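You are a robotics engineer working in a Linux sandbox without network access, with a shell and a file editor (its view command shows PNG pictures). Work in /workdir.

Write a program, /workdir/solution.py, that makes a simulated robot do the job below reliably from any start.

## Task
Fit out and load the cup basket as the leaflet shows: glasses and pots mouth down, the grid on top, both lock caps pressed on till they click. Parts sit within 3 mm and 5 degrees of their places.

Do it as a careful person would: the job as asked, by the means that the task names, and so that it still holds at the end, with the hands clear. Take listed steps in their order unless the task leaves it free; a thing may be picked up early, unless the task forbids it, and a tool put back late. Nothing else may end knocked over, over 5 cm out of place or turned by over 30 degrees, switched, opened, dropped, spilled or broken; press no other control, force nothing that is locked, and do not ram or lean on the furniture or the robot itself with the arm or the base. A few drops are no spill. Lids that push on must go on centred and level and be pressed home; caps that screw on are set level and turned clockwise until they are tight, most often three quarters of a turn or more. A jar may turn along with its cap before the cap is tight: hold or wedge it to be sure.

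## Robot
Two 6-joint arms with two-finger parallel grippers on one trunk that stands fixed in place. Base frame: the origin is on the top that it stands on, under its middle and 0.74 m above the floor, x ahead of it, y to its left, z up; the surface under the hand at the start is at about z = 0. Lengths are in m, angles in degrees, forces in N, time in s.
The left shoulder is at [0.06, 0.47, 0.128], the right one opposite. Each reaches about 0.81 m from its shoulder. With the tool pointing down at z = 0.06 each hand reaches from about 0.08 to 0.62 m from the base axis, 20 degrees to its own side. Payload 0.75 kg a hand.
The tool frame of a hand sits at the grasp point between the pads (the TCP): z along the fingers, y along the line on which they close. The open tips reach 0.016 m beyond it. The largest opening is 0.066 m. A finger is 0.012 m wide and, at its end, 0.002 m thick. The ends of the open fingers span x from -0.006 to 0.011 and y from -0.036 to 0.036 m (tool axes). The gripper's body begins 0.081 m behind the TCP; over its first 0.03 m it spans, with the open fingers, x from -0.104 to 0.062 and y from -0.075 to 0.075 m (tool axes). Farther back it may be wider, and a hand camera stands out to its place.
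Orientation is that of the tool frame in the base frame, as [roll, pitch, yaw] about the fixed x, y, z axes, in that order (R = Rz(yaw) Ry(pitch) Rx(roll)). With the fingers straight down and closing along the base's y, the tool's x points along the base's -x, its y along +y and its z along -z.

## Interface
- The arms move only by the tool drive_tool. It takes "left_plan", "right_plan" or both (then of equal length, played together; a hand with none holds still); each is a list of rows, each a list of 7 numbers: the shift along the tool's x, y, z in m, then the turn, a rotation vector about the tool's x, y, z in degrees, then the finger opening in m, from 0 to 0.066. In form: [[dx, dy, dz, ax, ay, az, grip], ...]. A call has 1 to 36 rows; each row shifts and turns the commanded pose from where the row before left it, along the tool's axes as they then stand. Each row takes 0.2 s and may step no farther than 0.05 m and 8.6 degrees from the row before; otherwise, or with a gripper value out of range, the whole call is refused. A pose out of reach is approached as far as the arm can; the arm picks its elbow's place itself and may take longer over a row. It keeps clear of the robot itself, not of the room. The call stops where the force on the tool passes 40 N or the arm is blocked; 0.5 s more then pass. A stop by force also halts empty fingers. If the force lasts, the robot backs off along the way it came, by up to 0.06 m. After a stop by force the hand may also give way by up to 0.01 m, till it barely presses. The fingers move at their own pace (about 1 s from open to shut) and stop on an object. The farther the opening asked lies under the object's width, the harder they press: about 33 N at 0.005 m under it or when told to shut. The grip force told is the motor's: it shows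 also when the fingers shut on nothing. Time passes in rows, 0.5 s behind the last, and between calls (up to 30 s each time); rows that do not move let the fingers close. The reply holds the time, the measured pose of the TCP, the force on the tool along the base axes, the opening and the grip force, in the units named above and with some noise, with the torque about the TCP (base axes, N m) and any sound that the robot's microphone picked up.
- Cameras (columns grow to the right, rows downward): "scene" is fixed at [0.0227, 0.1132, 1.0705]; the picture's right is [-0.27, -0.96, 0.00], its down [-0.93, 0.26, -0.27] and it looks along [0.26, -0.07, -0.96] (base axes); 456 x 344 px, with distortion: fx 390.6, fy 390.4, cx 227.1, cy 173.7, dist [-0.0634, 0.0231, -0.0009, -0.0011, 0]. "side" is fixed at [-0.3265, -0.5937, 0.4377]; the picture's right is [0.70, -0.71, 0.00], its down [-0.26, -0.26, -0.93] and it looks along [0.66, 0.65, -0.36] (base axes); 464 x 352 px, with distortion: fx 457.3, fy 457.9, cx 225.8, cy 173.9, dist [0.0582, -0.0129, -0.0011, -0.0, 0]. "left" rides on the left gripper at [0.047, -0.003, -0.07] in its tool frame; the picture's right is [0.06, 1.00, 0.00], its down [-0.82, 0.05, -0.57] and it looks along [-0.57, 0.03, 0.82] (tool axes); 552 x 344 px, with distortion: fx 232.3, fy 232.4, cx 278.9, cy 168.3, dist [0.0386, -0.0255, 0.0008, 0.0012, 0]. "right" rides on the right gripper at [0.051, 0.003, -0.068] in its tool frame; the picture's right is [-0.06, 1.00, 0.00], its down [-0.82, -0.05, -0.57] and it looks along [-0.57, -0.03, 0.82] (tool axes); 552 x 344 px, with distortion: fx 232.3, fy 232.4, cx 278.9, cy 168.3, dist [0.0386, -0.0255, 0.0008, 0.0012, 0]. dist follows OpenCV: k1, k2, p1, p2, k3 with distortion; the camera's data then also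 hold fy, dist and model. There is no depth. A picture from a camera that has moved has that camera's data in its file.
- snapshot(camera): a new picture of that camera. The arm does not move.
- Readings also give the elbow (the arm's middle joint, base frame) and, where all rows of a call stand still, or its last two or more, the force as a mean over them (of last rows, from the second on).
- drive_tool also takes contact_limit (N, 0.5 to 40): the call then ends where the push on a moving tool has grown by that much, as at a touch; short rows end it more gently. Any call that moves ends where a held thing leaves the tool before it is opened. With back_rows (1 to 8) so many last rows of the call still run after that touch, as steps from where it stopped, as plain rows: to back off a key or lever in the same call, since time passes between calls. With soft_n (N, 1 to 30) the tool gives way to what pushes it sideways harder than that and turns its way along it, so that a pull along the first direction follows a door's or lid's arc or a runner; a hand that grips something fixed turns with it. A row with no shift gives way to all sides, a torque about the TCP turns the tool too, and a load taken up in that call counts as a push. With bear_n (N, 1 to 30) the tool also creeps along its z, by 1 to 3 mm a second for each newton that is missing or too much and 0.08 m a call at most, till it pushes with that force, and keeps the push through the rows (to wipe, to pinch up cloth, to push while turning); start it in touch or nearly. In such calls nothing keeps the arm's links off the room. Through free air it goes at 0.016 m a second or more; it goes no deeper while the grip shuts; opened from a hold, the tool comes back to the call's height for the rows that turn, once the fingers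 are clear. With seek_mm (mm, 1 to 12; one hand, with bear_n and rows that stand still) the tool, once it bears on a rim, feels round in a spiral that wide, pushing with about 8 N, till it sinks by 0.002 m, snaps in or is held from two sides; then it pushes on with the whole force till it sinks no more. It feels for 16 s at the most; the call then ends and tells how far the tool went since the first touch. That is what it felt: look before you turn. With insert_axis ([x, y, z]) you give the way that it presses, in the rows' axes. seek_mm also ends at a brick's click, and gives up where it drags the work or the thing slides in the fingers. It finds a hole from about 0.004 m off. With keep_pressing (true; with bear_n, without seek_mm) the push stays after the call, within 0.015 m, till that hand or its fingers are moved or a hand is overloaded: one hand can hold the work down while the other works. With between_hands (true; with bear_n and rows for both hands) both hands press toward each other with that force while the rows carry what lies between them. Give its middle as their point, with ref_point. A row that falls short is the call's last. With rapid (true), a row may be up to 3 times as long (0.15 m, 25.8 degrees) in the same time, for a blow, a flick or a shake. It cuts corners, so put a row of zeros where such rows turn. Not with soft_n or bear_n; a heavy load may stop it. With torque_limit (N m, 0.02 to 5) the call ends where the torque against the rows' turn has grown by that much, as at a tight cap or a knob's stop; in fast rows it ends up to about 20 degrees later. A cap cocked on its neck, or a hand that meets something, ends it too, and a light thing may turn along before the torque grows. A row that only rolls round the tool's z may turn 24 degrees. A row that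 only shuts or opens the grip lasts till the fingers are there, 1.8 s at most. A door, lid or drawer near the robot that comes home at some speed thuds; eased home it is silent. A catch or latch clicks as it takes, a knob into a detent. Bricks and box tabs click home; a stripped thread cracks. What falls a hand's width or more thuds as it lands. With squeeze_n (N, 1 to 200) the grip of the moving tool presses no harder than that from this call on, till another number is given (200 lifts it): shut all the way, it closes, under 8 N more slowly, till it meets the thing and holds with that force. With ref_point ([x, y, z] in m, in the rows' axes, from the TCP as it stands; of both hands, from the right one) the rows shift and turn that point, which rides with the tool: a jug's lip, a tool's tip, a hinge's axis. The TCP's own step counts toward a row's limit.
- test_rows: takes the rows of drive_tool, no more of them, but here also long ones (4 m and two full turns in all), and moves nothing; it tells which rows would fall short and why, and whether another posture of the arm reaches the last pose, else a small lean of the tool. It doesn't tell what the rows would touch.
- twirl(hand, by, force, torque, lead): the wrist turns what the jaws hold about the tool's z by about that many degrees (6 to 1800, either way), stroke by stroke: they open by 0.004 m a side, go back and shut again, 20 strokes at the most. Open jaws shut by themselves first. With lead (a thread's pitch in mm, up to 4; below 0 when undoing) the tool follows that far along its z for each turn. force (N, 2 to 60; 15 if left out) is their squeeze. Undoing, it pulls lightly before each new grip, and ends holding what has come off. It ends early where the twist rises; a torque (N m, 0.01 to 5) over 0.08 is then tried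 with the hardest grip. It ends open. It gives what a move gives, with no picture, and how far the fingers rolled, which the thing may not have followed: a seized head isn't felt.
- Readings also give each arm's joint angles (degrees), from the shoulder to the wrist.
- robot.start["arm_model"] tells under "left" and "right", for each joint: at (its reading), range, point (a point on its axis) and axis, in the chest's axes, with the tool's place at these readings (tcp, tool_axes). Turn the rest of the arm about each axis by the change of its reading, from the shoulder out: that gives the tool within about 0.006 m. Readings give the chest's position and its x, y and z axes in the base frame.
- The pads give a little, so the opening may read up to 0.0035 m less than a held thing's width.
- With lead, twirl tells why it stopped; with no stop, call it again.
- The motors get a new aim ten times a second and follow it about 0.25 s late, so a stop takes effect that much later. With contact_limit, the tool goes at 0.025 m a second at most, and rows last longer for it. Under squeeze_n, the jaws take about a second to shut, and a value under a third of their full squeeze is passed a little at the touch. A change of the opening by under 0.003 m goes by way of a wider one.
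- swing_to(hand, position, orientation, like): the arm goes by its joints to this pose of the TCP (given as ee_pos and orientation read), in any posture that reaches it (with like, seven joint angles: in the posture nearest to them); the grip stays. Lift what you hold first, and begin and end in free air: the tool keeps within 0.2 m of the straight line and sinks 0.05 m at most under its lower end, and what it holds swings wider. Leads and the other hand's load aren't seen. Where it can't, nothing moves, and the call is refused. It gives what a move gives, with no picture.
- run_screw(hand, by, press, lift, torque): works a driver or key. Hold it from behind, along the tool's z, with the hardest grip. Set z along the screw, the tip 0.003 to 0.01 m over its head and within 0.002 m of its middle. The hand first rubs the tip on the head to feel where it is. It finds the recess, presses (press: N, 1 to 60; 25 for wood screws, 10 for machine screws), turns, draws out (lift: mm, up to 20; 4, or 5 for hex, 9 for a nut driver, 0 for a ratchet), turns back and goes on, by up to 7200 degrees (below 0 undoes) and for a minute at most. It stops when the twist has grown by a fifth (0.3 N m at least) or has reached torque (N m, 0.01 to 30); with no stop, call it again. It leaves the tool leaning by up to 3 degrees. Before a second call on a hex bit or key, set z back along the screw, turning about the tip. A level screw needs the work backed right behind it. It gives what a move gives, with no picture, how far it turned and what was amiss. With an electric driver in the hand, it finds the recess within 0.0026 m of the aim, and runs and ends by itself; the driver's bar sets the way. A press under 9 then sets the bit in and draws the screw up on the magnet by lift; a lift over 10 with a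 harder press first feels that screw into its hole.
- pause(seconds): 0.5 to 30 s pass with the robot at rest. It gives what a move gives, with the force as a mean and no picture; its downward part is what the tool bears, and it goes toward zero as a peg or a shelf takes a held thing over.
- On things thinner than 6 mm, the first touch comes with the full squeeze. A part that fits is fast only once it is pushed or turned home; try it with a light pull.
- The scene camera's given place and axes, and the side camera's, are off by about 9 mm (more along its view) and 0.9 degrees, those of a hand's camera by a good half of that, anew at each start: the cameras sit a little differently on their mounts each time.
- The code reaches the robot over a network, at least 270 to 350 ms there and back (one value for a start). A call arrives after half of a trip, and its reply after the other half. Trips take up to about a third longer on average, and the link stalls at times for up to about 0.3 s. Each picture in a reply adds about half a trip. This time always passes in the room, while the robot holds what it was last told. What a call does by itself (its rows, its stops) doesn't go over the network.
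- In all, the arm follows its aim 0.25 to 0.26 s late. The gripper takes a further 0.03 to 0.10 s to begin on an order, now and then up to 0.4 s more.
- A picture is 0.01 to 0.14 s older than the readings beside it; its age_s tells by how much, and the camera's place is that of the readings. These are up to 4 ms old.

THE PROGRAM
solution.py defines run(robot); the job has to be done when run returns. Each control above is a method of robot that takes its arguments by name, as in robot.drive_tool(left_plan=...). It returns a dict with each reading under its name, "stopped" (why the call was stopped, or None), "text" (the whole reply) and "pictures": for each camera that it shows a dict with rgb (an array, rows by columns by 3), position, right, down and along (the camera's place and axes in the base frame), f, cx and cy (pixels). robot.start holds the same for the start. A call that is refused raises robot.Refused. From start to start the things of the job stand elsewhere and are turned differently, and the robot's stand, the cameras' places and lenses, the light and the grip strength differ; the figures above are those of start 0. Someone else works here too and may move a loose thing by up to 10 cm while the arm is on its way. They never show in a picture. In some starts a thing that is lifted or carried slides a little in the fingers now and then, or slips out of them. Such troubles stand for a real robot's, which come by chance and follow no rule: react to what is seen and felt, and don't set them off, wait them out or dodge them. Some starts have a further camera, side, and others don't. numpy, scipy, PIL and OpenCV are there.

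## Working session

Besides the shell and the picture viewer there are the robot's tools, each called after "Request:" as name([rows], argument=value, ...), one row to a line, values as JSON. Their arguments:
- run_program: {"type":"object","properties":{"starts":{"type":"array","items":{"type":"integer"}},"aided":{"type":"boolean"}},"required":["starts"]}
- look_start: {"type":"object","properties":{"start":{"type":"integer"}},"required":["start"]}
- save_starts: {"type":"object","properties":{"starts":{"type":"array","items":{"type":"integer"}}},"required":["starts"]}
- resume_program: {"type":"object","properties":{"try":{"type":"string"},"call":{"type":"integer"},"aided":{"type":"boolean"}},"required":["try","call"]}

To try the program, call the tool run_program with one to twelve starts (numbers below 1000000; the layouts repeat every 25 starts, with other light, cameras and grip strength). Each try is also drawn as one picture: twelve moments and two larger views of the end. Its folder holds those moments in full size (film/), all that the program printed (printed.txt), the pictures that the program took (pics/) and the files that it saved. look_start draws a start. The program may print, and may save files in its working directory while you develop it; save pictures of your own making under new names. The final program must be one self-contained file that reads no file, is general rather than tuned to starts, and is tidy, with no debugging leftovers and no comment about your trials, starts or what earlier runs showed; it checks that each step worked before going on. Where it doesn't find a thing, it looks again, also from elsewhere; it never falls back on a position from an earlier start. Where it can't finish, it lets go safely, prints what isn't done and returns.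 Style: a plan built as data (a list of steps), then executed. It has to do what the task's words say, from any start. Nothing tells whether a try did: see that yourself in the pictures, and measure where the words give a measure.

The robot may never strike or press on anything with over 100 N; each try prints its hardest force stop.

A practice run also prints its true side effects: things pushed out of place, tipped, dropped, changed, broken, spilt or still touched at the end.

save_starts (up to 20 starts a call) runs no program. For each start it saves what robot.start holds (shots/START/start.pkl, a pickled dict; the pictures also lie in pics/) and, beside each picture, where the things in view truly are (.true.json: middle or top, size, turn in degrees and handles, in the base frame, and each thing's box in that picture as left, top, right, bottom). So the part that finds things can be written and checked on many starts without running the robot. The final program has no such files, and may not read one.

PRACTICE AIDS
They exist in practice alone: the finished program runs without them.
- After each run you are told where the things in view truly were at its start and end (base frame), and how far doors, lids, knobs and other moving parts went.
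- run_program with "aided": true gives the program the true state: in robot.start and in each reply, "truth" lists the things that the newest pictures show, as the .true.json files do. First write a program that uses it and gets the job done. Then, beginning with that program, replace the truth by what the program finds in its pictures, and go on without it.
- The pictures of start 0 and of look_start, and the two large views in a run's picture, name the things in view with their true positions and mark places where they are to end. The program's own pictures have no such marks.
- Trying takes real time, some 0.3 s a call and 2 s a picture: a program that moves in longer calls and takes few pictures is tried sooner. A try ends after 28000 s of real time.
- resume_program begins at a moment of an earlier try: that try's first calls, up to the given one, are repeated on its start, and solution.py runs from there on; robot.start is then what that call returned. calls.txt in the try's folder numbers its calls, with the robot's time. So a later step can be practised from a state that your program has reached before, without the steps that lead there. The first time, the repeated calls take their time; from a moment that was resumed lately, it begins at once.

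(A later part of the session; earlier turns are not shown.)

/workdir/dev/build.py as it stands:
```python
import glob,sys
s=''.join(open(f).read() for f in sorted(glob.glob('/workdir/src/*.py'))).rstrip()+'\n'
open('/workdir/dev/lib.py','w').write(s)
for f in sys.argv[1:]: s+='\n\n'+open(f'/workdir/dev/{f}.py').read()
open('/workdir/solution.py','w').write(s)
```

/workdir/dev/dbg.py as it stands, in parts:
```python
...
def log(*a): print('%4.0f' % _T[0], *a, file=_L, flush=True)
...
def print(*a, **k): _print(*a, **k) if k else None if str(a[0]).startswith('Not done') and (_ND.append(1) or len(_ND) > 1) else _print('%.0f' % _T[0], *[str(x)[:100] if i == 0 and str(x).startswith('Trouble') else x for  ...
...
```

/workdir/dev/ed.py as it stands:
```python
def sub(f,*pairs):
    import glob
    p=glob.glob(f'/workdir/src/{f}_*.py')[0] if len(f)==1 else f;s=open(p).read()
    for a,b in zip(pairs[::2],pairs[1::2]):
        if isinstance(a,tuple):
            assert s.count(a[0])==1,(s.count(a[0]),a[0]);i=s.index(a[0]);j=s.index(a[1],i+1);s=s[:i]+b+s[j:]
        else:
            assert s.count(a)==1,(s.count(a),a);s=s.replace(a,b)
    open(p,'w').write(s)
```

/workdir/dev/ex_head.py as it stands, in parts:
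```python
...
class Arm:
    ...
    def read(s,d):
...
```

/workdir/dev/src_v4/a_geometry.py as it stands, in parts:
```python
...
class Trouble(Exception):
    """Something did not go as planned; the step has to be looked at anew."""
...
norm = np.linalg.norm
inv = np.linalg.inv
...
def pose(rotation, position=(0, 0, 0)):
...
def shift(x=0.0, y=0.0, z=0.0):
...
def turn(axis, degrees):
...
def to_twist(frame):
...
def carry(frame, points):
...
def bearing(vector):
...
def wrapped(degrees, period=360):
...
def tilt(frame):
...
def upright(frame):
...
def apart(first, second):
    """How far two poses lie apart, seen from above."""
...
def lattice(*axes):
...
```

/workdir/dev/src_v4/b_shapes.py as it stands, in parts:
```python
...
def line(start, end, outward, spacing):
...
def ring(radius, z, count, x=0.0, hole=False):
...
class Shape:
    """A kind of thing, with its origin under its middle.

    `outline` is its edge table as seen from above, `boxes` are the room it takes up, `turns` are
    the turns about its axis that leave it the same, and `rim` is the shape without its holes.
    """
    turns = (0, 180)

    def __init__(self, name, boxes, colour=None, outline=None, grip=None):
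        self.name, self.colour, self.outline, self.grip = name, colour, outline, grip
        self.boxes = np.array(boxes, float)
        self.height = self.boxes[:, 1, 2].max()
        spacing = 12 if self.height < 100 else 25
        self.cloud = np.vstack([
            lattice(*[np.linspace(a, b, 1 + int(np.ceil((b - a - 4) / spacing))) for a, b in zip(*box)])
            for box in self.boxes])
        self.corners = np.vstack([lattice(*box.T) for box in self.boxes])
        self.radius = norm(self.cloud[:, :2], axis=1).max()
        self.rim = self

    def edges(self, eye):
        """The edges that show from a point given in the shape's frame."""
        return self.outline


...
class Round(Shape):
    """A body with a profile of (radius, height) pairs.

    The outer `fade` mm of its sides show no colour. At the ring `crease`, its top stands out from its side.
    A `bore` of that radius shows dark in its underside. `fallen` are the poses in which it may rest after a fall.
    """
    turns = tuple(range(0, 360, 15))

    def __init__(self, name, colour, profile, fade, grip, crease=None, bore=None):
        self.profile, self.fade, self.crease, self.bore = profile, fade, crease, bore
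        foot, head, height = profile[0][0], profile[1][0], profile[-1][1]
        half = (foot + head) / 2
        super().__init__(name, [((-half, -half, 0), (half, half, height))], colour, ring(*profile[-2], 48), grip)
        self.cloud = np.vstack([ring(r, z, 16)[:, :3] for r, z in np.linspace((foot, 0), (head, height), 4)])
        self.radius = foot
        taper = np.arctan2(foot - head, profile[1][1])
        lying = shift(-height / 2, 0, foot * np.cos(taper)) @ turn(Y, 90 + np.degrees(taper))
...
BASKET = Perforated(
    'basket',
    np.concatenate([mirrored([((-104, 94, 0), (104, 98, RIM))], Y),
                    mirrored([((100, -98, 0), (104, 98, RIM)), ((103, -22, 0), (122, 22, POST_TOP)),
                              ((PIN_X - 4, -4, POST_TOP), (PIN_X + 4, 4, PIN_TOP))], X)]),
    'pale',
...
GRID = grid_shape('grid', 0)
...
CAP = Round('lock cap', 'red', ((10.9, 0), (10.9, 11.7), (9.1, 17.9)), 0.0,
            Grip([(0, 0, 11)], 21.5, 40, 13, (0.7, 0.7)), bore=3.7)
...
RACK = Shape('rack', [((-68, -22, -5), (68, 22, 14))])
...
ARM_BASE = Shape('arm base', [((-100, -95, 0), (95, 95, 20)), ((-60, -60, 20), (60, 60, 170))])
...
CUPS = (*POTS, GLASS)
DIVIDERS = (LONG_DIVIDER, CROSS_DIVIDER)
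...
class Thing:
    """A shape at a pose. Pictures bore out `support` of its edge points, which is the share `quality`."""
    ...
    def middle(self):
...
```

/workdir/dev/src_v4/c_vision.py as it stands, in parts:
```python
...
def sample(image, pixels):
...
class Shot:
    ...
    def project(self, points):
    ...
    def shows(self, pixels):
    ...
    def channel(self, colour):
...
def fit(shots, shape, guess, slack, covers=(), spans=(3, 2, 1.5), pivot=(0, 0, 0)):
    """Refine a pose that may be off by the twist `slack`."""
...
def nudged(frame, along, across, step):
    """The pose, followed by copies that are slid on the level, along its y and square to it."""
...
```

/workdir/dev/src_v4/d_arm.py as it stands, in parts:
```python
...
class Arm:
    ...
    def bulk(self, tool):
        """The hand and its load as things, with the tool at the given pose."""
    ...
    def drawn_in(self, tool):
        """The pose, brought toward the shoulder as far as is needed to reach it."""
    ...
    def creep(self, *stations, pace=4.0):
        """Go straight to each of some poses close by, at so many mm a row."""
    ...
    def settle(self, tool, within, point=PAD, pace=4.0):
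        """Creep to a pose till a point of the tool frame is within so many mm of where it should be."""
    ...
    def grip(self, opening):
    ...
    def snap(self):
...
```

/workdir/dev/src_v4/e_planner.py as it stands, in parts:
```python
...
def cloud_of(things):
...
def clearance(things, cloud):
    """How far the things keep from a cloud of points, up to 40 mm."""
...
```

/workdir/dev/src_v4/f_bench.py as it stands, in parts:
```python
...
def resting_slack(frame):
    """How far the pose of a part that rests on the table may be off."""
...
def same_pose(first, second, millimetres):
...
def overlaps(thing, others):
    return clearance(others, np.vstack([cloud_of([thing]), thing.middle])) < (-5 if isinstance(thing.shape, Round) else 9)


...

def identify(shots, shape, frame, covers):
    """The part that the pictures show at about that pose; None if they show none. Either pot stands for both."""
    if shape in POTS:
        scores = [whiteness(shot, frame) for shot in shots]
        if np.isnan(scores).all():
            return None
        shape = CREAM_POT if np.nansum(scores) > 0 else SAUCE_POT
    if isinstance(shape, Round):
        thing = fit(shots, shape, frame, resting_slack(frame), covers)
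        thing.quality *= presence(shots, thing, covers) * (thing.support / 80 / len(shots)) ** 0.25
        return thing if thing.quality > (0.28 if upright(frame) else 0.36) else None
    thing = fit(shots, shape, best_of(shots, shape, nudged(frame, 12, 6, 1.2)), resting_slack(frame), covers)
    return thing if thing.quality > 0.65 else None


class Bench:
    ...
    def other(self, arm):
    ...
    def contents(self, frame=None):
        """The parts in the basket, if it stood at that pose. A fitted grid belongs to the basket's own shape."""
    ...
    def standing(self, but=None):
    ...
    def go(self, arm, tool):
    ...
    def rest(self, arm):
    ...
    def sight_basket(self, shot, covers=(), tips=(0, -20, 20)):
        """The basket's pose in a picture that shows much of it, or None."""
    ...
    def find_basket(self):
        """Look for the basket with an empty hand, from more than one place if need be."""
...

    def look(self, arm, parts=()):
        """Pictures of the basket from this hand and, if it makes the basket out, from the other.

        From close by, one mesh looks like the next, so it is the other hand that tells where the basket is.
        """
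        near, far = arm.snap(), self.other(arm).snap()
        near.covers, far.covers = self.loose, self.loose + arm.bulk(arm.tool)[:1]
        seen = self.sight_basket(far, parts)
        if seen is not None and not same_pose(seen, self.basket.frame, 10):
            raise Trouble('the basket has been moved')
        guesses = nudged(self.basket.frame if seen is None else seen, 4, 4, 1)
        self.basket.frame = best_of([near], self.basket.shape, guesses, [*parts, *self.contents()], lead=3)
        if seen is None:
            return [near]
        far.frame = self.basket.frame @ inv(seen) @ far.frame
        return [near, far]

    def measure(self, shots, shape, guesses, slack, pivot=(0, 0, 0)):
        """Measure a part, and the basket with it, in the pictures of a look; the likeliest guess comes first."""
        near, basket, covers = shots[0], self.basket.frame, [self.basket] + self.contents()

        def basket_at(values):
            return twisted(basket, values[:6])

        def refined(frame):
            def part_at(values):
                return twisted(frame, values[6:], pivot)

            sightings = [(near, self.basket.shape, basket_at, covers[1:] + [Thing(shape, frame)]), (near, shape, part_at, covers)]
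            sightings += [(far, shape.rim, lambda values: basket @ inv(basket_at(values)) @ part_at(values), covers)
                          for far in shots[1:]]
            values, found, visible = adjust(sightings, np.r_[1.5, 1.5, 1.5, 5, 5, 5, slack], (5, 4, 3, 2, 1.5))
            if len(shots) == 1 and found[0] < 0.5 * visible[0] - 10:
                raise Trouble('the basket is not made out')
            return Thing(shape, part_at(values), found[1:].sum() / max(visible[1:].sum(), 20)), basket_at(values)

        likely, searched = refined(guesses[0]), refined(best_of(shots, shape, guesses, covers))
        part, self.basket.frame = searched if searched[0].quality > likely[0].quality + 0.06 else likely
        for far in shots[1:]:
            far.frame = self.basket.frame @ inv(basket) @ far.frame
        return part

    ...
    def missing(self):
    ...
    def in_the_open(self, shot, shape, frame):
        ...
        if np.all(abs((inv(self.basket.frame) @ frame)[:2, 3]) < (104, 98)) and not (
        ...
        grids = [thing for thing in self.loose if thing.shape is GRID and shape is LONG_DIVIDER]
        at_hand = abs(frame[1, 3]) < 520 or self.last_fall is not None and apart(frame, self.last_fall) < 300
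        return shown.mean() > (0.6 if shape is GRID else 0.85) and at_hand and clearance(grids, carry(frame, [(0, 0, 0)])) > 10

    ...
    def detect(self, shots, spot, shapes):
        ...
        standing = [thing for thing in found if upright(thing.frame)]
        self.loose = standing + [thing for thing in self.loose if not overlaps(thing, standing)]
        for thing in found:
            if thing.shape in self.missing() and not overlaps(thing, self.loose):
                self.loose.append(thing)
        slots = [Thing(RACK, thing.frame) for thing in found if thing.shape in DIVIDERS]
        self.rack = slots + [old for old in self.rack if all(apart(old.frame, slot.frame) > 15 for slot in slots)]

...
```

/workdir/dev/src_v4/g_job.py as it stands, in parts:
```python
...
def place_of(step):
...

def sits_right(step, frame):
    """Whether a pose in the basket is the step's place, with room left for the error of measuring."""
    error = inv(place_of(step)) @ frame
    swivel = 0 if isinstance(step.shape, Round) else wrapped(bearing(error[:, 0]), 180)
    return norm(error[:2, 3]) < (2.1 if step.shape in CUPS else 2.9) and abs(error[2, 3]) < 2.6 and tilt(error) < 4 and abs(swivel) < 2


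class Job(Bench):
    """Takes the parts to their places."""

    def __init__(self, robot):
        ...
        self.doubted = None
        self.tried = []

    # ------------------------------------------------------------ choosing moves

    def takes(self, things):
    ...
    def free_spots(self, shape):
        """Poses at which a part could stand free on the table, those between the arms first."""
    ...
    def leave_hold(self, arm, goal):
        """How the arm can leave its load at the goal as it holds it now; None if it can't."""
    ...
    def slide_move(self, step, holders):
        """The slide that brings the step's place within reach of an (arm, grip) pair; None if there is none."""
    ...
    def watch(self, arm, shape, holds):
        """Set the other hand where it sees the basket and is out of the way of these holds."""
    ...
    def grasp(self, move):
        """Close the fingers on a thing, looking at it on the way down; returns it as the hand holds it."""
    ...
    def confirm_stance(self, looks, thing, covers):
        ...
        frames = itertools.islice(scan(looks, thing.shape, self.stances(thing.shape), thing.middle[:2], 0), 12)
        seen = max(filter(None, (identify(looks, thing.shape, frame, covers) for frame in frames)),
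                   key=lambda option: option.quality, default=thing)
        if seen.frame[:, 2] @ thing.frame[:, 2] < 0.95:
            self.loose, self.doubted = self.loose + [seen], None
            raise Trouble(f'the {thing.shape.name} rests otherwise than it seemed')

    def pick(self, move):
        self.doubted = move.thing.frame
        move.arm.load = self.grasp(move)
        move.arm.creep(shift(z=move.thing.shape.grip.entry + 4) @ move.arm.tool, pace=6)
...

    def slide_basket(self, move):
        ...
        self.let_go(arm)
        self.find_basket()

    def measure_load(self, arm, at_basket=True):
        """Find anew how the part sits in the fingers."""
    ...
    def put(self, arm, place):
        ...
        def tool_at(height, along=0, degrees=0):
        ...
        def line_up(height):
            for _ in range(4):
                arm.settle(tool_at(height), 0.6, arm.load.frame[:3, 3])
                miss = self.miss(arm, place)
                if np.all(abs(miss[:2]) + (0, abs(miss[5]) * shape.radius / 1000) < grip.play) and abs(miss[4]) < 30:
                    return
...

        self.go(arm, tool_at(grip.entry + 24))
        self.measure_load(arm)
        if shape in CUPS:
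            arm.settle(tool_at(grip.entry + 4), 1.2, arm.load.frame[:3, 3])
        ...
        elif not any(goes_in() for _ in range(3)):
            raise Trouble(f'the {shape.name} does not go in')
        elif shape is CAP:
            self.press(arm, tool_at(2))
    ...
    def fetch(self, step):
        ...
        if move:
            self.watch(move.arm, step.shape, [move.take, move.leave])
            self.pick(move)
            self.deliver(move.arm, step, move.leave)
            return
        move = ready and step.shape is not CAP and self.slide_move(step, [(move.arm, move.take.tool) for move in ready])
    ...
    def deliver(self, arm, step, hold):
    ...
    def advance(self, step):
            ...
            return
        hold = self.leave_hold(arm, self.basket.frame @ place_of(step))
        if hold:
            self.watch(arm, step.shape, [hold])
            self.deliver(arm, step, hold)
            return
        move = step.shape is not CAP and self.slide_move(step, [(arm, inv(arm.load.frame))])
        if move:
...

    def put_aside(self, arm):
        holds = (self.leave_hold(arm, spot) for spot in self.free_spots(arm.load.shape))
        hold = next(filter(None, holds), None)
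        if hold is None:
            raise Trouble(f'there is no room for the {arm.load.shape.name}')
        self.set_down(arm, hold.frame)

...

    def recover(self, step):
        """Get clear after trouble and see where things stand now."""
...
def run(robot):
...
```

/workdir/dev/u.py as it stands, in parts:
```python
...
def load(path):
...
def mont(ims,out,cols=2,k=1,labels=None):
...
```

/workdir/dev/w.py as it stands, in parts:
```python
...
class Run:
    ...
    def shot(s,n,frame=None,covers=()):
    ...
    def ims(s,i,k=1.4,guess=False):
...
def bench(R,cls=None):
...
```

View /workdir/v/a.png

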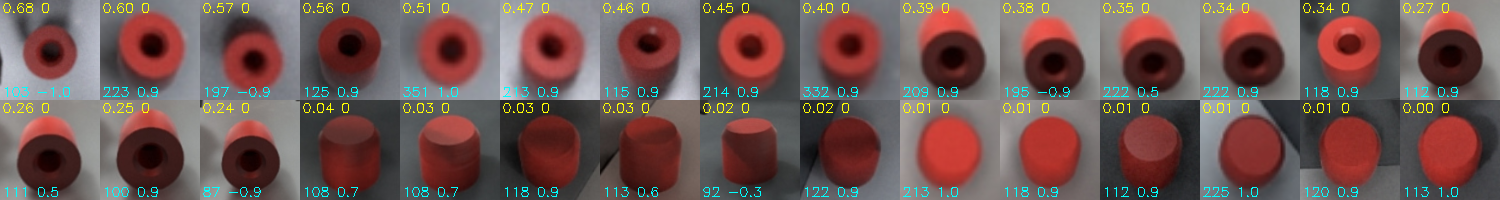

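```bash
cd /workdir && cat > dev/tmp.py <<'E'
from ed import sub
sub('f',
"""    return clearance(others, np.vstack([cloud_of([thing]), thing.middle])) < (-5 if isinstance(thing.shape, Round) else 9)
""","""    if isinstance(thing.shape, Round):
        return clearance(others, thing.middle[None]) < 0.4 * thing.shape.radius
    return clearance(others, cloud_of([thing])) < 9
""",
'''def identify(''','''def bore_agrees(shot, frame):
    """Whether a cap's bore shows as a dark spot, or does not, as that pose would have it."""
    eye = carry(inv(frame), shot.eye)
    scale = shot.picture['f'] / norm(eye)
    spots = shot.project(Thing(CAP, frame).middle) + scale * lattice(range(-8, 9), range(-8, 9))[:, None]
    inner, outer = (sample(shot.channel(CAP.colour), spots + scale * ring(radius, 0, 12)[:, :2]) for radius in (1.5, 6.5))
    if np.any(inner.mean(1) < 0.87 * outer.min(1) - 2):
        return eye[2] < -0.3 * norm(eye)
    return eye[2] > -0.8 * norm(eye) or not shot.shows(spots).all()


def identify(''',
"""    if isinstance(shape, Round):
        thing = fit(shots, shape, frame, resting_slack(frame), covers)
""","""    if shape is CAP and not all(bore_agrees(shot, frame) for shot in shots):
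        return None
    if isinstance(shape, Round):
        thing = fit(shots, shape, frame, resting_slack(frame), covers)
""",
("    def look(self, arm, parts=()):","        guesses = nudged(self.basket.frame if seen"),
'''    def far_look(self, arm, parts):
        """A picture from the other hand, and the basket's pose in it or None."""
        far = self.other(arm).snap()
        far.covers = self.loose + arm.bulk(arm.tool)[:1]
        seen = self.sight_basket(far, parts)
        if seen is not None and not same_pose(seen, self.basket.frame, 10):
            raise Trouble('the basket has been moved')
        return far, seen

    def look(self, arm, parts):
        """Pictures of the basket from this hand and, if it makes the basket out, from the other.

        From close by, one mesh looks like the next, so it is the other hand that tells where the basket is.
        """
        near = arm.snap()
        near.covers = self.loose
        if any(part.shape is GRID for part in parts):
            return [near]
        far, seen = self.far_look(arm, parts)
''',
'''    def measure(self, shots''','''    def look_from(self, arm, tool):
        """The grid hides the basket from the hand that brings it, so that hand measures it first, from the same pose."""
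        self.go(arm, tool)
        shots = self.look(arm, [])[:1]
        basket = fit(shots, BASKET, self.basket.frame, (1.5, 1.5, 1.5, 5, 5, 5), self.contents(), spans=(5, 4, 3, 2, 1.5))
        if basket.quality < 0.6:
            raise Trouble('the basket is not made out')
        self.basket.frame = basket.frame

    def measure(self, shots''',
"""        at_hand = abs(frame[1, 3]) < 520 or self.last_fall is not None and apart(frame, self.last_fall) < 300
""","""        at_hand = abs(frame[1, 3]) < 400 if self.last_fall is None else apart(frame, self.last_fall) < 330
        at_hand |= upright(frame) and abs(frame[1, 3]) < 520
""",
"""        self.loose = standing + [thing for thing in self.loose if not overlaps(thing, standing)]
        for thing in found:
            if thing.shape in self.missing() and not overlaps(thing, self.loose):
                self.loose.append(thing)
""","""        known, self.loose = standing + [thing for thing in self.loose if not overlaps(thing, standing)], []
        for thing in sorted(known, key=lambda thing: -thing.quality) + [thing for thing in found if not overlaps(thing, known)]:
            if thing.shape in self.missing():
                self.loose.append(thing)
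""")
sub('g',
('def sits_right','\n\nclass Job'),
'''def sits_right(step, frame):
    """Whether a pose in the basket is the step's place. A grid or cap that is down on the pins is centred by them."""
    error = inv(place_of(step)) @ frame
    swivel = 0 if isinstance(step.shape, Round) else wrapped(bearing(error[:, 0]), 180)
    play = 2.1 if step.shape in CUPS else 2.9 if step.shape in DIVIDERS else 10
    return norm(error[:2, 3]) < play and abs(error[2, 3]) < 2.6 and tilt(error) < 4 and abs(swivel) < 2
''',
"""        self.tried = []
""","""        self.tried = []
        self.origin = None
        self.misfit = False
""",
"""        seen = max(filter(None, (identify(looks, thing.shape, frame, covers) for frame in frames)),
                   key=lambda option: option.quality, default=thing)
        if seen.frame[:, 2] @ thing.frame[:, 2] < 0.95:
""","""        seen = max(filter(None, (identify(looks, thing.shape, frame, covers) for frame in [thing.frame, *frames])),
                   key=lambda option: option.quality, default=None)
        if seen is None:
            raise Trouble(f'the {thing.shape.name} is not made out')
        if seen.frame[:, 2] @ thing.frame[:, 2] < 0.95:
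""",
"""        self.doubted = move.thing.frame
        move.arm.load""","""        self.doubted = self.origin = move.thing.frame
        self.misfit = False
        move.arm.load""",
"""            for _ in range(4):
                arm.settle(tool_at(height), 0.6""","""            for _ in range(4):
                if apart(arm.drawn_in(tool_at(height)), tool_at(height)) > 0.5:
                    raise Trouble(f'the place of the {shape.name} is out of reach')
                arm.settle(tool_at(height), 0.6""",
"""        self.go(arm, tool_at(grip.entry + 24))
        self.measure_load(arm)
""","""        if shape is GRID:
            self.go(arm, tool_at(grip.entry + 60))
            if self.far_look(arm, arm.bulk(arm.tool)[1:])[1] is None:
                raise Trouble('the basket is not made out')
            self.measure_load(arm)
        self.go(arm, tool_at(grip.entry + 24))
        self.measure_load(arm)
""",
"""            raise Trouble(f'the {shape.name} does not go in')
""","""            self.misfit = shape not in DIVIDERS
            raise Trouble(f'the {shape.name} does not go in')
""",
"""            self.watch(move.arm, step.shape, [move.take, move.leave])
""","""            self.watch(move.arm, step.shape, [move.take, move.leave])
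            if step.shape is GRID:
                self.look_from(move.arm, shift(z=GRID.grip.entry + 24) @ move.leave.frame @ move.leave.tool)
""",
"""        hold = self.leave_hold(arm, self.basket.frame @ place_of(step))
        if hold:
""","""        hold = not self.misfit and self.leave_hold(arm, self.basket.frame @ place_of(step))
        if hold:
""",
"""        move = step.shape is not CAP and self.slide_move(step, [(arm""","""        move = not self.misfit and step.shape is not CAP and self.slide_move(step, [(arm""",
"""        holds = (self.leave_hold(arm, spot) for spot in self.free_spots(arm.load.shape))
        hold = next(filter(None, holds), None)
        if hold is None:
            raise Trouble(f'there is no room for the {arm.load.shape.name}')
""",'''        """Put the load back where it came from, or else wherever it can stand or lie."""
        shape, cloud = arm.load.shape, cloud_of([thing for thing in self.standing() if thing.shape is not RACK])
        vacant = apart(self.origin, self.basket.frame) > 140 and clearance([Thing(shape, self.origin)], cloud) > 3
        spots = list(self.free_spots(shape))
        frames = [self.origin] * vacant + spots + [spot @ stance for spot in spots for stance in shape.fallen[::3]]
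        hold = next(filter(None, (self.leave_hold(arm, frame) for frame in frames)), None)
        if hold is None:
            raise Trouble(f'there is no room for the {shape.name}')
''',
"""        self.find_basket()
        if self.doubted is not None:
""","""        self.uncover()
        self.find_basket()
        if self.doubted is not None:
""",
'''    def recover(''','''    def uncover(self):
        """Take off a grid that lies askew on the basket."""
        takes = self.takes([thing for thing in self.loose if thing.shape is GRID and apart(thing.frame, self.basket.frame) < 120])
        if takes:
            move = min(takes, key=lambda move: move.cost)
            self.rest(self.other(move.arm))
            self.pick(move)
            self.misfit = True

    def recover(''')
sub('b',"""    turns = (0, 180)
""","""    turns = (0, 180)
    fallen = []
""",
"the turns about its axis that leave it the same, and `rim` is the shape without its holes.","the turns about its axis that leave it the same, `fallen` are the poses in which it may rest\n    after a fall, and `rim` is the shape without its holes.",
" `fallen` are the poses in which it may rest after a fall.\n    \"\"\"\n    turns = tuple","\n    \"\"\"\n    turns = tuple")
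E
./py dev/tmp.py && cat dev/t1.py && cat > dev/t5.py <<'E'
PLAN = [s for s in PLAN if s.shape in (GRID, CAP)]
def _inhand(tag, s, arm):
    old = arm.load.frame; s.measure_load(arm, False); log('INHAND', tag, to_twist(arm.load.frame @ inv(old)), arm.force)
def _pick(s, move):
    s.doubted = s.origin = move.thing.frame; s.misfit = False
    move.arm.load = s.grasp(move)
    if move.thing.shape is GRID: _inhand('grip', s, move.arm)
    move.arm.creep(shift(z=move.thing.shape.grip.entry + 4) @ move.arm.tool, pace=6)
    s.doubted = None
    if move.thing.shape is GRID:
        _inhand('lift', s, move.arm); move.arm.creep(shift(z=90) @ move.arm.tool, pace=15); _inhand('high', s, move.arm)
Job.pick = _pick
E
sed -i 's/frames = \[self.origin\] \* vacant/frames = [self.origin] * bool(vacant)/' src/g_job.py; python3 dev/build.py dbg t5
```

```text
PLAN[:] = PLAN[:4] + PLAN[-3:]
```

```bash
cd /workdir && cat > dev/tmp.py <<'E'
from ed import sub
sub('g',("        hold = not self.misfit and","    def put_aside"),
'''        suits = arm.load.shape is step.shape and not self.misfit
        hold = suits and self.leave_hold(arm, self.basket.frame @ place_of(step))
        if hold:
            self.watch(arm, step.shape, [hold])
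            self.deliver(arm, step, hold)
            return
        move = suits and step.shape is not CAP and self.slide_move(step, [(arm, inv(arm.load.frame))])
        if move:
            self.slide_basket(move)
        else:
            self.put_aside(arm)

''')
E
./py dev/tmp.py; python3 dev/build.py dbg t5
```

```text
(no output)
```

Request:
run_program(starts=[31,50,63,65,54,55,37,32], aided=true)

```text
start 31: the program ran to its end; ended at 293 s after 139 calls; force stops 0; side effects: hold grid is still touched; picture: runs/031_start31/film.png
truly, at the start (base frame, m): 
truly, at the end (base frame, m): 
159 Trouble: the grid is not made out in the fingers.
174 Trouble: the grid is not made out in the fingers.
190 Trouble: the grid is not made out in the fingers.
206 Trouble: the grid is not made out in the fingers.
222 Trouble: the grid is not made out in the fingers.
238 Trouble: the grid is not made out in the fingers.
254 Trouble: the grid is not made out in the fingers.
270 Trouble: the grid is not made out in the fingers.
281 Trouble: the grid is not made out in the fingers.
286 Trouble: the grid is not made out in the fingers.
292 Trouble: the grid is not made out in the fingers.
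292 Not done: the grid at x = 0, y = 0 mm in the basket.
292 end t=292 cpu=32 shots=65

start 50: the program ran to its end; ended at 263 s after 128 calls; force stops 0; side effects: hold grid is still touched; picture: runs/031_start50/film.png
truly, at the start (base frame, m): 
truly, at the end (base frame, m): 
144 Trouble: the grid is not made out in the fingers.
160 Trouble: the basket has been moved.
181 Trouble: the grid is not made out in the fingers.
196 Trouble: the grid is not made out in the fingers.
212 Trouble: the grid is not made out in the fingers.
227 Trouble: the grid is not made out in the fingers.
242 Trouble: the grid is not made out in the fingers.
258 Trouble: the grid is not made out in the fingers.
258 Trouble: there is no room for the grid.
263 Trouble: there is no room for the grid.
263 Trouble: there is no room for the grid.
263 Not done: the grid at x = 0, y = 0 mm in the basket.
263 end t=263 cpu=37 shots=61

start 63: the program ran to its end; ended at 457 s after 260 calls; force stops 0; side effects: none; picture: runs/031_start63/film.png
truly, at the start (base frame, m): 
truly, at the end (base frame, m): 
457 end t=457 cpu=32 shots=106

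start 65: the program ran to its end; ended at 387 s after 222 calls; force stops 0; side effects: none; picture: runs/031_start65/film.png
truly, at the start (base frame, m): 
truly, at the end (base frame, m): 
174 Trouble: the grid is not made out in the fingers.
189 Trouble: the grid is not made out in the fingers.
206 Trouble: the grid is not made out in the fingers.
222 Trouble: the grid is not made out in the fingers.
239 Trouble: the grid is not made out in the fingers.
255 Trouble: the grid is not made out in the fingers.
275 Trouble: the place of the grid is out of reach.
363 Trouble: the lock cap or its place is out of reach.
369 Trouble: the lock cap or its place is out of reach.
371 Trouble: the lock cap or its place is out of reach.
373 Trouble: the lock cap or its place is out of reach.
375 Trouble: the lock cap or its place is out of reach.
377 Trouble: the lock cap or its place is out of reach.
379 Trouble: the lock cap or its place is out of reach.
381 Trouble: the lock cap or its place is out of reach.
387 Not done: the lock cap at x = 113, y = 0 mm in the basket.
387 end t=387 cpu=30 shots=99

start 54: the program ran to its end; ended at 263 s after 142 calls; force stops 0; side effects: hold grid is still touched; picture: runs/031_start54/film.png
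truly, at the start (base frame, m): 
truly, at the end (base frame, m): 
129 Trouble: the grid is not made out in the fingers.
144 Trouble: the grid is not made out in the fingers.
158 Trouble: the grid is not made out in the fingers.
172 Trouble: the grid is not made out in the fingers.
187 Trouble: the grid is not made out in the fingers.
200 Trouble: the grid is not made out in the fingers.
214 Trouble: the grid is not made out in the fingers.
227 Trouble: the grid is not made out in the fingers.
241 Trouble: something is in the way of the left hand.
252 Trouble: something is in the way of the left hand.
262 Trouble: something is in the way of the left hand.
262 Not done: the grid at x = 0, y = 0 mm in the basket.
262 end t=262 cpu=12 shots=65

start 55: the program ran to its end; ended at 268 s after 139 calls; force stops 0; side effects: hold grid is still touched; picture: runs/031_start55/film.png
truly, at the start (base frame, m): 
truly, at the end (base frame, m): 
139 Trouble: the grid is not made out in the fingers.
153 Trouble: the grid is not made out in the fingers.
168 Trouble: the grid is not made out in the fingers.
184 Trouble: the grid is not made out in the fingers.
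199 Trouble: the grid is not made out in the fingers.
215 Trouble: the grid is not made out in the fingers.
231 Trouble: the grid is not made out in the fingers.
246 Trouble: the grid is not made out in the fingers.
258 Trouble: the grid is not made out in the fingers.
263 Trouble: the grid is not made out in the fingers.
268 Trouble: the grid is not made out in the fingers.
268 Not done: the grid at x = 0, y = 0 mm in the basket.
268 end t=268 cpu=22 shots=66

start 37: the program ran to its end; ended at 476 s after 262 calls; force stops 0; side effects: none; picture: runs/031_start37/film.png
truly, at the start (base frame, m): 
truly, at the end (base frame, m): 
289 Trouble: the lock cap is not where it was.
380 Trouble: the right arm stopped: stopped in row 10 (right hand): the held thing left the tool; the co
476 end t=476 cpu=41 shots=106

start 32: the program ran to its end; ended at 294 s after 175 calls; force stops 0; side effects: none; picture: runs/031_start32/film.png
truly, at the start (base frame, m): 
truly, at the end (base frame, m): 
294 end t=294 cpu=28 shots=73
```

```bash
cd /workdir && for s in 31 50 63 65 54 55 37 32; do echo == $s; grep "INHAND\|pick left grid" runs/031_start$s/log.txt | cut -c1-140 | head -4;  grep "measure_load basket" runs/031_start$s/log.txt | head -2 | cut -c1-160; done; grep -n "fit#.*measure_load basket" runs/031_start31/log.txt | head -2 | cut -c1-40
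```

```text
== 31
 136   pick left grid [130.  288.    2.4   1.2   0.9] lean 0 at [ 0.  0. 17.] cost 5.3
 154 INHAND grip [-0.7 -0.  -0.1 -0.5 -0.8  2.7] [-0.4  1.6  0. ]
 156 INHAND lift [ 0.  -0.  -0.  -0.3  0.5  0.2] [ 0.5 -1.  -5.1]
 174     fit#141 measure_load basket[43] 0/0 grid[43] 38/167 [ 0.   0.   0.   0.   0.   0.   2.7  0.3 -1.8  2.  11.8 12.3]
 174     fit#142 measure_load basket[43] 0/0 grid[43] 50/162 [  0.    0.    0.    0.    0.    0.   -0.2  -0.1  -0.6   2.5 -13.1   8.2]
== 50
 124   pick left grid [230.  368.3   1.9 -93.9   0.2] lean 0 at [ 0.  0. 17.] cost 4.6
 139 INHAND grip [ 0.4  0.1 -0.2  1.9  0.1 -0.9] [0.  0.3 6.7]
 141 INHAND lift [ 0.  -0.   0.  -3.  -1.9 -0.5] [ 1.4  0.  -4.6]
 181     fit#171 measure_load basket[45] 0/0 grid[45] 27/163 [ 0.   0.   0.   0.   0.   0.   1.5  0.7 -0.4  5.6 17.   4.2]
 181     fit#172 measure_load basket[45] 0/0 grid[45] 42/183 [  0.    0.    0.    0.    0.    0.   -0.3   0.5  -1.4   8.3 -14.2   3. ]
== 63
 257   pick left grid [260.3 342.5   3.  -88.7   0.4] lean 0 at [ 0.  0. 17.] cost 5.0
 273 INHAND grip [-0.4  0.1 -0.3 -2.8 -3.1 -1.7] [-1.   0.   1.1]
 275 INHAND lift [ 0.1 -0.   0.  -1.4 -1.5  1.1] [ 0.1  0.7 -4. ]
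 278 INHAND high [  0.9  -0.2  -0.  -21.8 -80.2   2.1] [ 0.9 -0.1 -3.6]
 283     fit#235 measure_load basket[76] 0/0 grid[76] 158/168 [ 0.   0.   0.   0.   0.   0.   0.1 -0.1  0.1  1.1  1.9  1.4]
 283     fit#236 measure_load basket[76] 0/0 grid[76] 158/168 [ 0.   0.   0.   0.   0.   0.   0.1 -0.1  0.1  1.1  1.9  1.4]
== 65
 152   pick left grid [124.  298.3   1.8  -4.2   1. ] lean 0 at [ 0.  0. 17.] cost 5.0
 169 INHAND grip [-0.1  0.   0.3  0.8  1.1  0.3] [ 0.2 -0.5  9.5]
 171 INHAND lift [ 0.  -0.  -0.1  0.4  0.9  0.3] [-0.2  0.  -5.3]
 189     fit#173 measure_load basket[53] 0/0 grid[53] 18/154 [ 0.   0.   0.   0.   0.   0.   0.7  0.4 -2.  -2.  21.3 -0.3]
 189     fit#174 measure_load basket[53] 0/0 grid[53] 41/169 [  0.    0.    0.    0.    0.    0.   -0.7   0.3  -2.1   1.6 -13.    0. ]
== 54
 109   pick left grid [226.9 348.6   3.3 -91.3   0.6] lean 0 at [ 0.  0. 17.] cost 4.7
 124 INHAND grip [ 0.7  0.1 -0.1  2.7  7.3 -3.8] [-0.3 -0.2  6.4]
 126 INHAND lift [ 0.  -0.  -0.  -0.3 -0.3  0.7] [-0.1 -0.8 -3.8]
 144     fit#124 measure_load basket[43] 0/0 grid[43] 21/143 [ 0.   0.   0.   0.   0.   0.  -0.9  0.2 -0.2  5.  -5.7 -2. ]
 144     fit#125 measure_load basket[43] 0/0 grid[43] 37/147 [ 0.   0.   0.   0.   0.   0.  -0.   0.2  0.3  9.7 22.6 -6.6]
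== 55
 118   pick left grid [175.1 298.6   3.1  -8.4   0.6] lean 0 at [ 0.  0. 17.] cost 4.6
 134 INHAND grip [ 0.1  0.   0.1  0.6  1.4 -0.7] [ 2.2 -3.   0.1]
 136 INHAND lift [ 0.  -0.  -0.  -0.2  0.5  0.4] [ 0.7  0.3 -4.2]
 153     fit#145 measure_load basket[44] 0/0 grid[44] 28/159 [ 0.   0.   0.   0.   0.   0.   0.4 -0.2 -1.8 -6.3 -7.8  6.3]
 153     fit#146 measure_load basket[44] 0/0 grid[44] 48/167 [  0.    0.    0.    0.    0.    0.   -1.2  -0.1  -1.2   3.9 -23.1   6.6]
== 37
 227   pick left grid [230.2 245.5   3.1  21.5   0.4] lean 20 at [ 0.  0. 17.] cost 8.2
 243 INHAND grip [ 0.2 -0.  -0.2 -4.2 -0.3  1.1] [ 0.8 -0.8  6. ]
 245 INHAND lift [ 0.  -0.   0.  -0.4  0.3 -0.5] [ 1.1  0.4 -4.6]
 248 INHAND high [ 0.   0.   0.  -0.   0.6 -0.2] [-0.5 -1.  -4.5]
 254     fit#243 measure_load basket[72] 0/0 grid[72] 162/162 [ 0.   0.   0.   0.   0.   0.  -0.1  0.  -0.1  0.1 -0.5  0.4]
 254     fit#244 measure_load basket[72] 0/0 grid[72] 162/162 [ 0.   0.   0.   0.   0.   0.  -0.1  0.  -0.1  0.1 -0.5  0.4]
== 32
 138   pick left grid [164.8 242.    1.4 -31.5   1.5] lean 10 at [ 0.  0. 17.] cost 5.5
 155 INHAND grip [ 0.4  0.   0.1 -1.7  3.1  2.6] [-0.2 -0.8  0.1]
 157 INHAND lift [ 0.1 -0.  -0.   0.7 -1.4 -0.2] [ 0.   0.  -4.7]
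 160 INHAND high [0.  0.  0.  0.1 0.7 0.1] [ 0.1 -0.1 -3.8]
 165     fit#153 measure_load basket[48] 0/0 grid[48] 143/144 [ 0.   0.   0.   0.   0.   0.  -0.  -0.  -0.  -0.2  0.3  0.7]
 165     fit#154 measure_load basket[48] 0/0 grid[48] 143/144 [ 0.   0.   0.   0.   0.   0.  -0.  -0.  -0.  -0.2  0.3  0.7]
122: 174     fit#141 measure_load basket
123: 174     fit#142 measure_load basket
```

```bash
cd /workdir && sed -n '100,118p' runs/031_start31/log.txt | cut -c1-170; ls runs/031_start31/film runs/031_start54/film | tr '\n' ' '; cat > dev/tmp.py <<'E'
from w import *
R=Run('031_start31');ims=[]
for n in (39,40,42,43): ims.append(R.shot(n).picture['rgb'][::-1,::-1].copy())
mont(ims,'v/a.png',2)
E
./py dev/tmp.py
```

```text
 152    settle left [-0.1 -0.8 -0.1  7.2 -0.2 -3.3] F [-1.1  1.3  0.9]
 154    grip left 0 13.5 F [-0.4  1.6  0. ]
 154     fit#129 measure_load grid[38] 154/162 [ 0.7 -0.   0.1  0.5 -0.8 -2.7]
 154     fit#130 measure_load grid[38] 154/162 [ 0.7 -0.   0.1  0.5 -0.8 -2.7]
 154 INHAND grip [-0.7 -0.  -0.1 -0.5 -0.8  2.7] [-0.4  1.6  0. ]
 156      creep left [-0.3  1.6 -1.2  9.7  2.7  3.4] F [ 0.5 -1.  -5.1] trim [-1.9 -1.8  1.9  0.9  3.  -2.9]
 156     fit#131 measure_load grid[39] 161/162 [-0.  -0.   0.   0.3  0.5 -0.2]
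 156     fit#132 measure_load grid[39] 161/162 [-0.  -0.   0.   0.3  0.5 -0.2]
 156 INHAND lift [ 0.  -0.  -0.  -0.3  0.5  0.2] [ 0.5 -1.  -5.1]
 159      creep left [-0.  -1.6  0.1 -3.7  4.2 24.9] F [ 0.9 -3.3 -6.2] trim [-1.9 -1.8  1.9  0.9  3.  -2.9]
 159     fit#133 measure_load grid[40] 13/162 [-0.5 -0.8  0.5 -4.8 -5.6 -6.9]
 159     fit#134 measure_load grid[40] 21/150 [ -1.4  -0.   -0.1   0.9 -30.6  12.2]
 159 TROUBLE the grid is not made out in the fingers
 159    go left [280.  435.5 228. ] [-10. 104. 104.   0.  91. -10.]
 164    go right [295.8 -61.5 276.1] [60. 61. 46.  0. 94. -0.]
 166     fit#135 track_mesh basket[41] 1309/1339 [ 0.3 -0.3 -0.   6.8 -4.6  0.5]
 166     fit#137 sight_basket basket.rim[41] 268/280 
 166 STEP grid (0, 0, 73.5, 0) cpu 29
 166    go right [206.1 -79.9 174.2] [ 83.  83. 105. -44.  45.  73.]
runs/031_start31/film: 00_0s.png 01_15s.png 02_36s.png 03_61s.png 04_79s.png 05_99s.png 06_124s.png 07_150s.png 08_180s.png 09_214s.png 10_260s.png 11_293s.png  runs/031_start54/film: 00_0s.png 01_15s.png 02_31s.png 03_49s.png 04_66s.png 05_88s.png 06_109s.png 07_135s.png 08_164s.png 09_194s.png 10_232s.png 11_263s.png 
```

View /workdir/v/a.png

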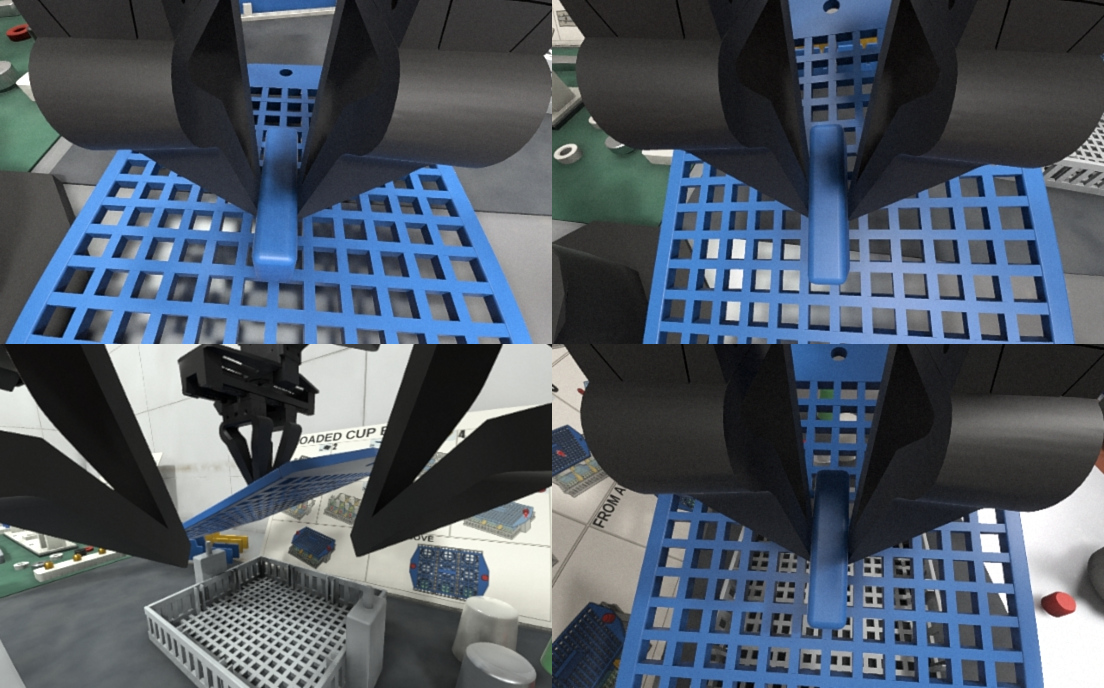

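```bash
cd /workdir && cat > dev/tmp.py <<'E'
from w import *
ims=[]
for r in ('031_start54','031_start63'):
  R=Run(r);J=bench(R)
  G=[t for t in J.map if t.shape is GRID][0]
  sc=[]
  for n,m in enumerate(R.SH):
    if m.get('arm')=='left': continue
    sh=R.shot(n);u=sh.project(np.array([(60,470,130.),(60,470,0),(160,470,60),(60,370,60),(-40,470,60)]))
    if sh.shows(u).all(): sc.append((norm(sh.eye-(60,470,80)),n))
  print(sorted(sc)[:5])
  for _,n in sorted(sc)[:1]+sorted(sc)[-1:]:
    sh=R.shot(n);k=4;im=cv2.resize(sh.picture['rgb'],None,fx=k,fy=k,interpolation=cv2.INTER_CUBIC);im=((im/255)**.6*255).astype(np.uint8)
    for lo,hi in ARM_BASE.boxes:
        C=lattice(*zip(lo,hi))+(60,470,0)
        for a in C:
            for b in C:
                if (a!=b).sum()==1: cv2.line(im,*[tuple((sh.project(p)*k).astype(int)) for p in (a,b)],(255,255,0),1)
    c=(sh.project(np.array((60,470,90.)))*k).astype(int);im=np.pad(im,((350,350),(350,350),(0,0)))[c[1]+50:c[1]+650,c[0]:c[0]+700]
    ims.append(im[::-1,::-1].copy())
mont(ims,'v/a.png',2)
E
./py dev/tmp.py
```

```text
[]
[(np.float64(755.8411741351018), 40), (np.float64(777.6304214473433), 62), (np.float64(1398.0972248023384), 0), (np.float64(1398.0972248023384), 25)]
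```

View /workdir/v/a.png

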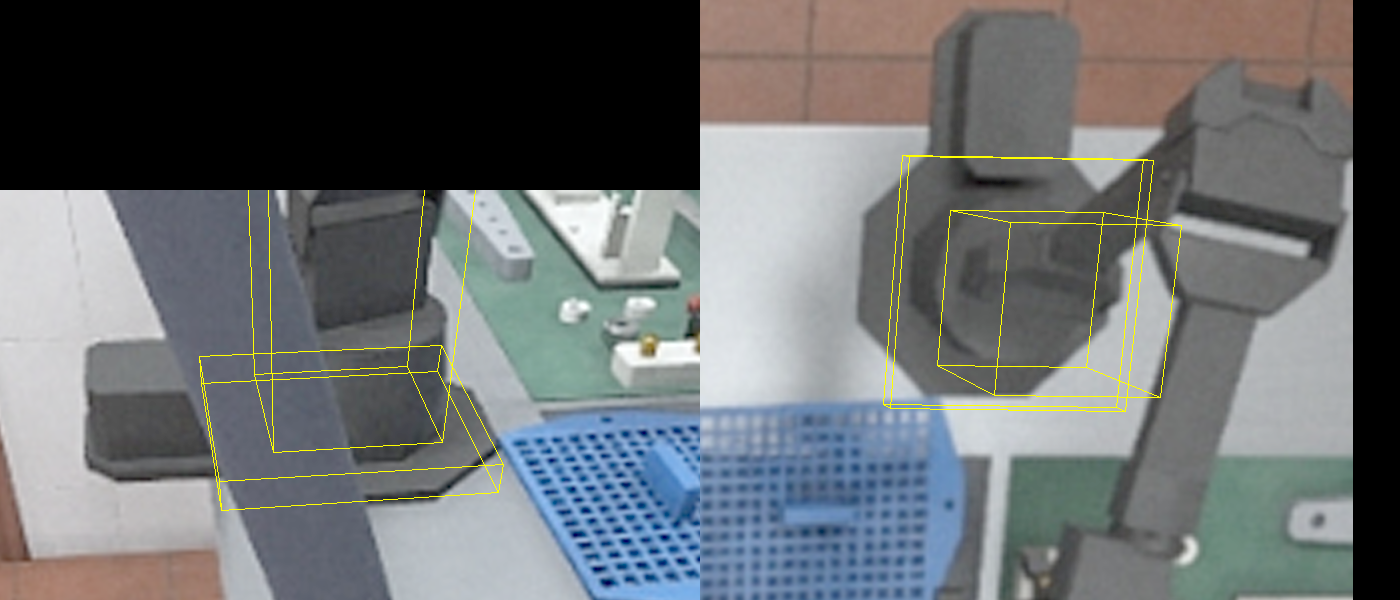

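View /workdir/runs/031_start54/film/07_135s.png

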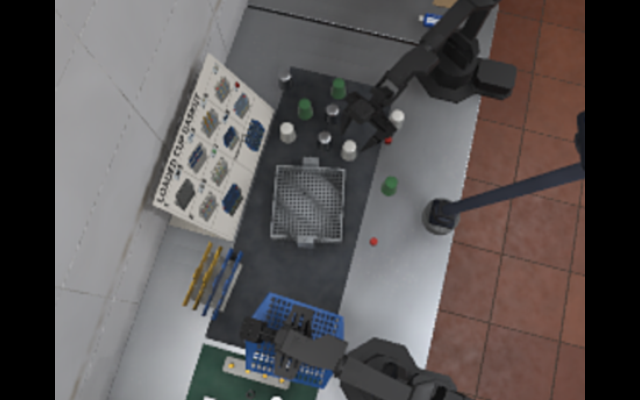

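```bash
cd /workdir && cat > dev/tmp.py <<'E'
from w import *
import subprocess
rot={l.split()[0]:l.split()[4] for l in subprocess.run('./py dev/g3.py',shell=True,capture_output=True,text=True).stdout.splitlines()}
rows=[]
for d in sorted(glob.glob('runs/02[3-9]_*')+glob.glob('runs/03*_*')):
    if d[5:] not in rot: continue
    L=open(d+'/log.txt').read();m=re.findall(r'pick left grid \[(.*?)\] lean (\S+).*\n.*go left.*\[(.*?)\]\n',L)[-1];v=np.array(m[0].split(),float)
    G=shift(*v[:3])@turn(Z,v[3]);P=carry(G,GRID.outline[:,:3]);r=norm(P[:,:2]-(60,470),axis=1)
    rows.append((r.min().round(),d[5:],'lean',m[1],'rot',rot[d[5:]],'at',GRID.outline[r.argmin(),:2].round(),v[[0,1,3]].round(),m[2]))
for r in sorted(rows,key=lambda r:r[0]): print(*r)
E
./py dev/tmp.py
```

```text
76.0 024_start15 lean 0 rot -155 at [-76.  88.] [125. 300.  -4.] -66. 116. 126.   1.  80. -61.
77.0 024_start5 lean 0 rot -181 at [-100.   88.] [176. 298.  -8.] -51. 109. 122.   0.  77. -43.
82.0 024_start4 lean 0 rot -183 at [-100.  -88.] [226. 348. -91.] -34. 101. 116.   0.  75.  57.
83.0 030_start29 lean 0 rot -196 at [-100.  -88.] [226. 349. -91.] -34. 101. 116.   1.  75.  57.
89.0 023_start0 lean 0 rot -165 at [-92. -88.] [230. 368. -94.] -29. 103. 117.  -0.  75.  65.
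95.0 025_start6 lean 0 rot -214 at [-68.  88.] [130. 288.   1.] -68. 112. 124.   1.  78. -69.
95.0 027_start31 lean 0 rot -205 at [-68.  88.] [130. 288.   1.] -68. 112. 124.   1.  78. -69.
96.0 030_start31 lean 0 rot -216 at [-68.  88.] [130. 288.   1.] -68. 112. 124.   1.  78. -69.
99.0 023_start1 lean 10 rot -1 at [-113.  -56.] [135. 258. -94.] -57. 110. 124.  -6.  68.  38.
101.0 024_start6 lean 0 rot -233 at [-68.  88.] [132. 283.   2.] -66. 112. 124.   1.  78. -68.
108.0 024_start10 lean 20 rot -61 at [-103.   86.] [255. 330.  -3.] -52. 120. 132.  17.  66. -54.
114.0 023_start13 lean 0 rot -63 at [-100.  -88.] [260. 342. -89.] -30.  95. 111.  -0.  74.  59.
119.0 030_start32 lean 20 rot -692 at [-103.   86.] [166. 242. -31.] -53.  79.  98.  -6.  89. -21.
121.0 023_start7 lean 10 rot 0 at [-103.   86.] [166. 239. -31.] -70. 108. 123.   7.  68. -41.
125.0 024_start3 lean 0 rot 3 at [-100.  -88.] [ 249.  318. -100.] -37.  94. 110.   0.  74.  63.
129.0 024_start9 lean 0 rot -5 at [-100.  -88.] [264. 316. -91.] -35.  92. 108.   0.  74.  56.
143.0 023_start2 lean 10 rot -2 at [-103.   86.] [247. 268. -14.] -50. 103. 119.   7.  67. -39.
144.0 030_start27 lean 35 rot 1 at [103. -86.] [248. 266. 167.] -37.  57.  74. -14. 104. 156.
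146.0 023_start11 lean 10 rot 3 at [-56.  88.] [115. 235.  -1.] -90. 105. 121.  11.  75. -92.
164.0 024_start14 lean 10 rot -6 at [-103.  -86.] [301. 297. -82.] -24.  90. 108.  -9.  68.  61.
184.0 030_start37 lean 10 rot 1 at [-76.  88.] [230. 245.  22.] -64.  97. 114.  11.  73. -89.
185.0 024_start12 lean 10 rot -0 at [-76.  88.] [231. 244.  22.] -64.  97. 114.  11.  73. -88.
```

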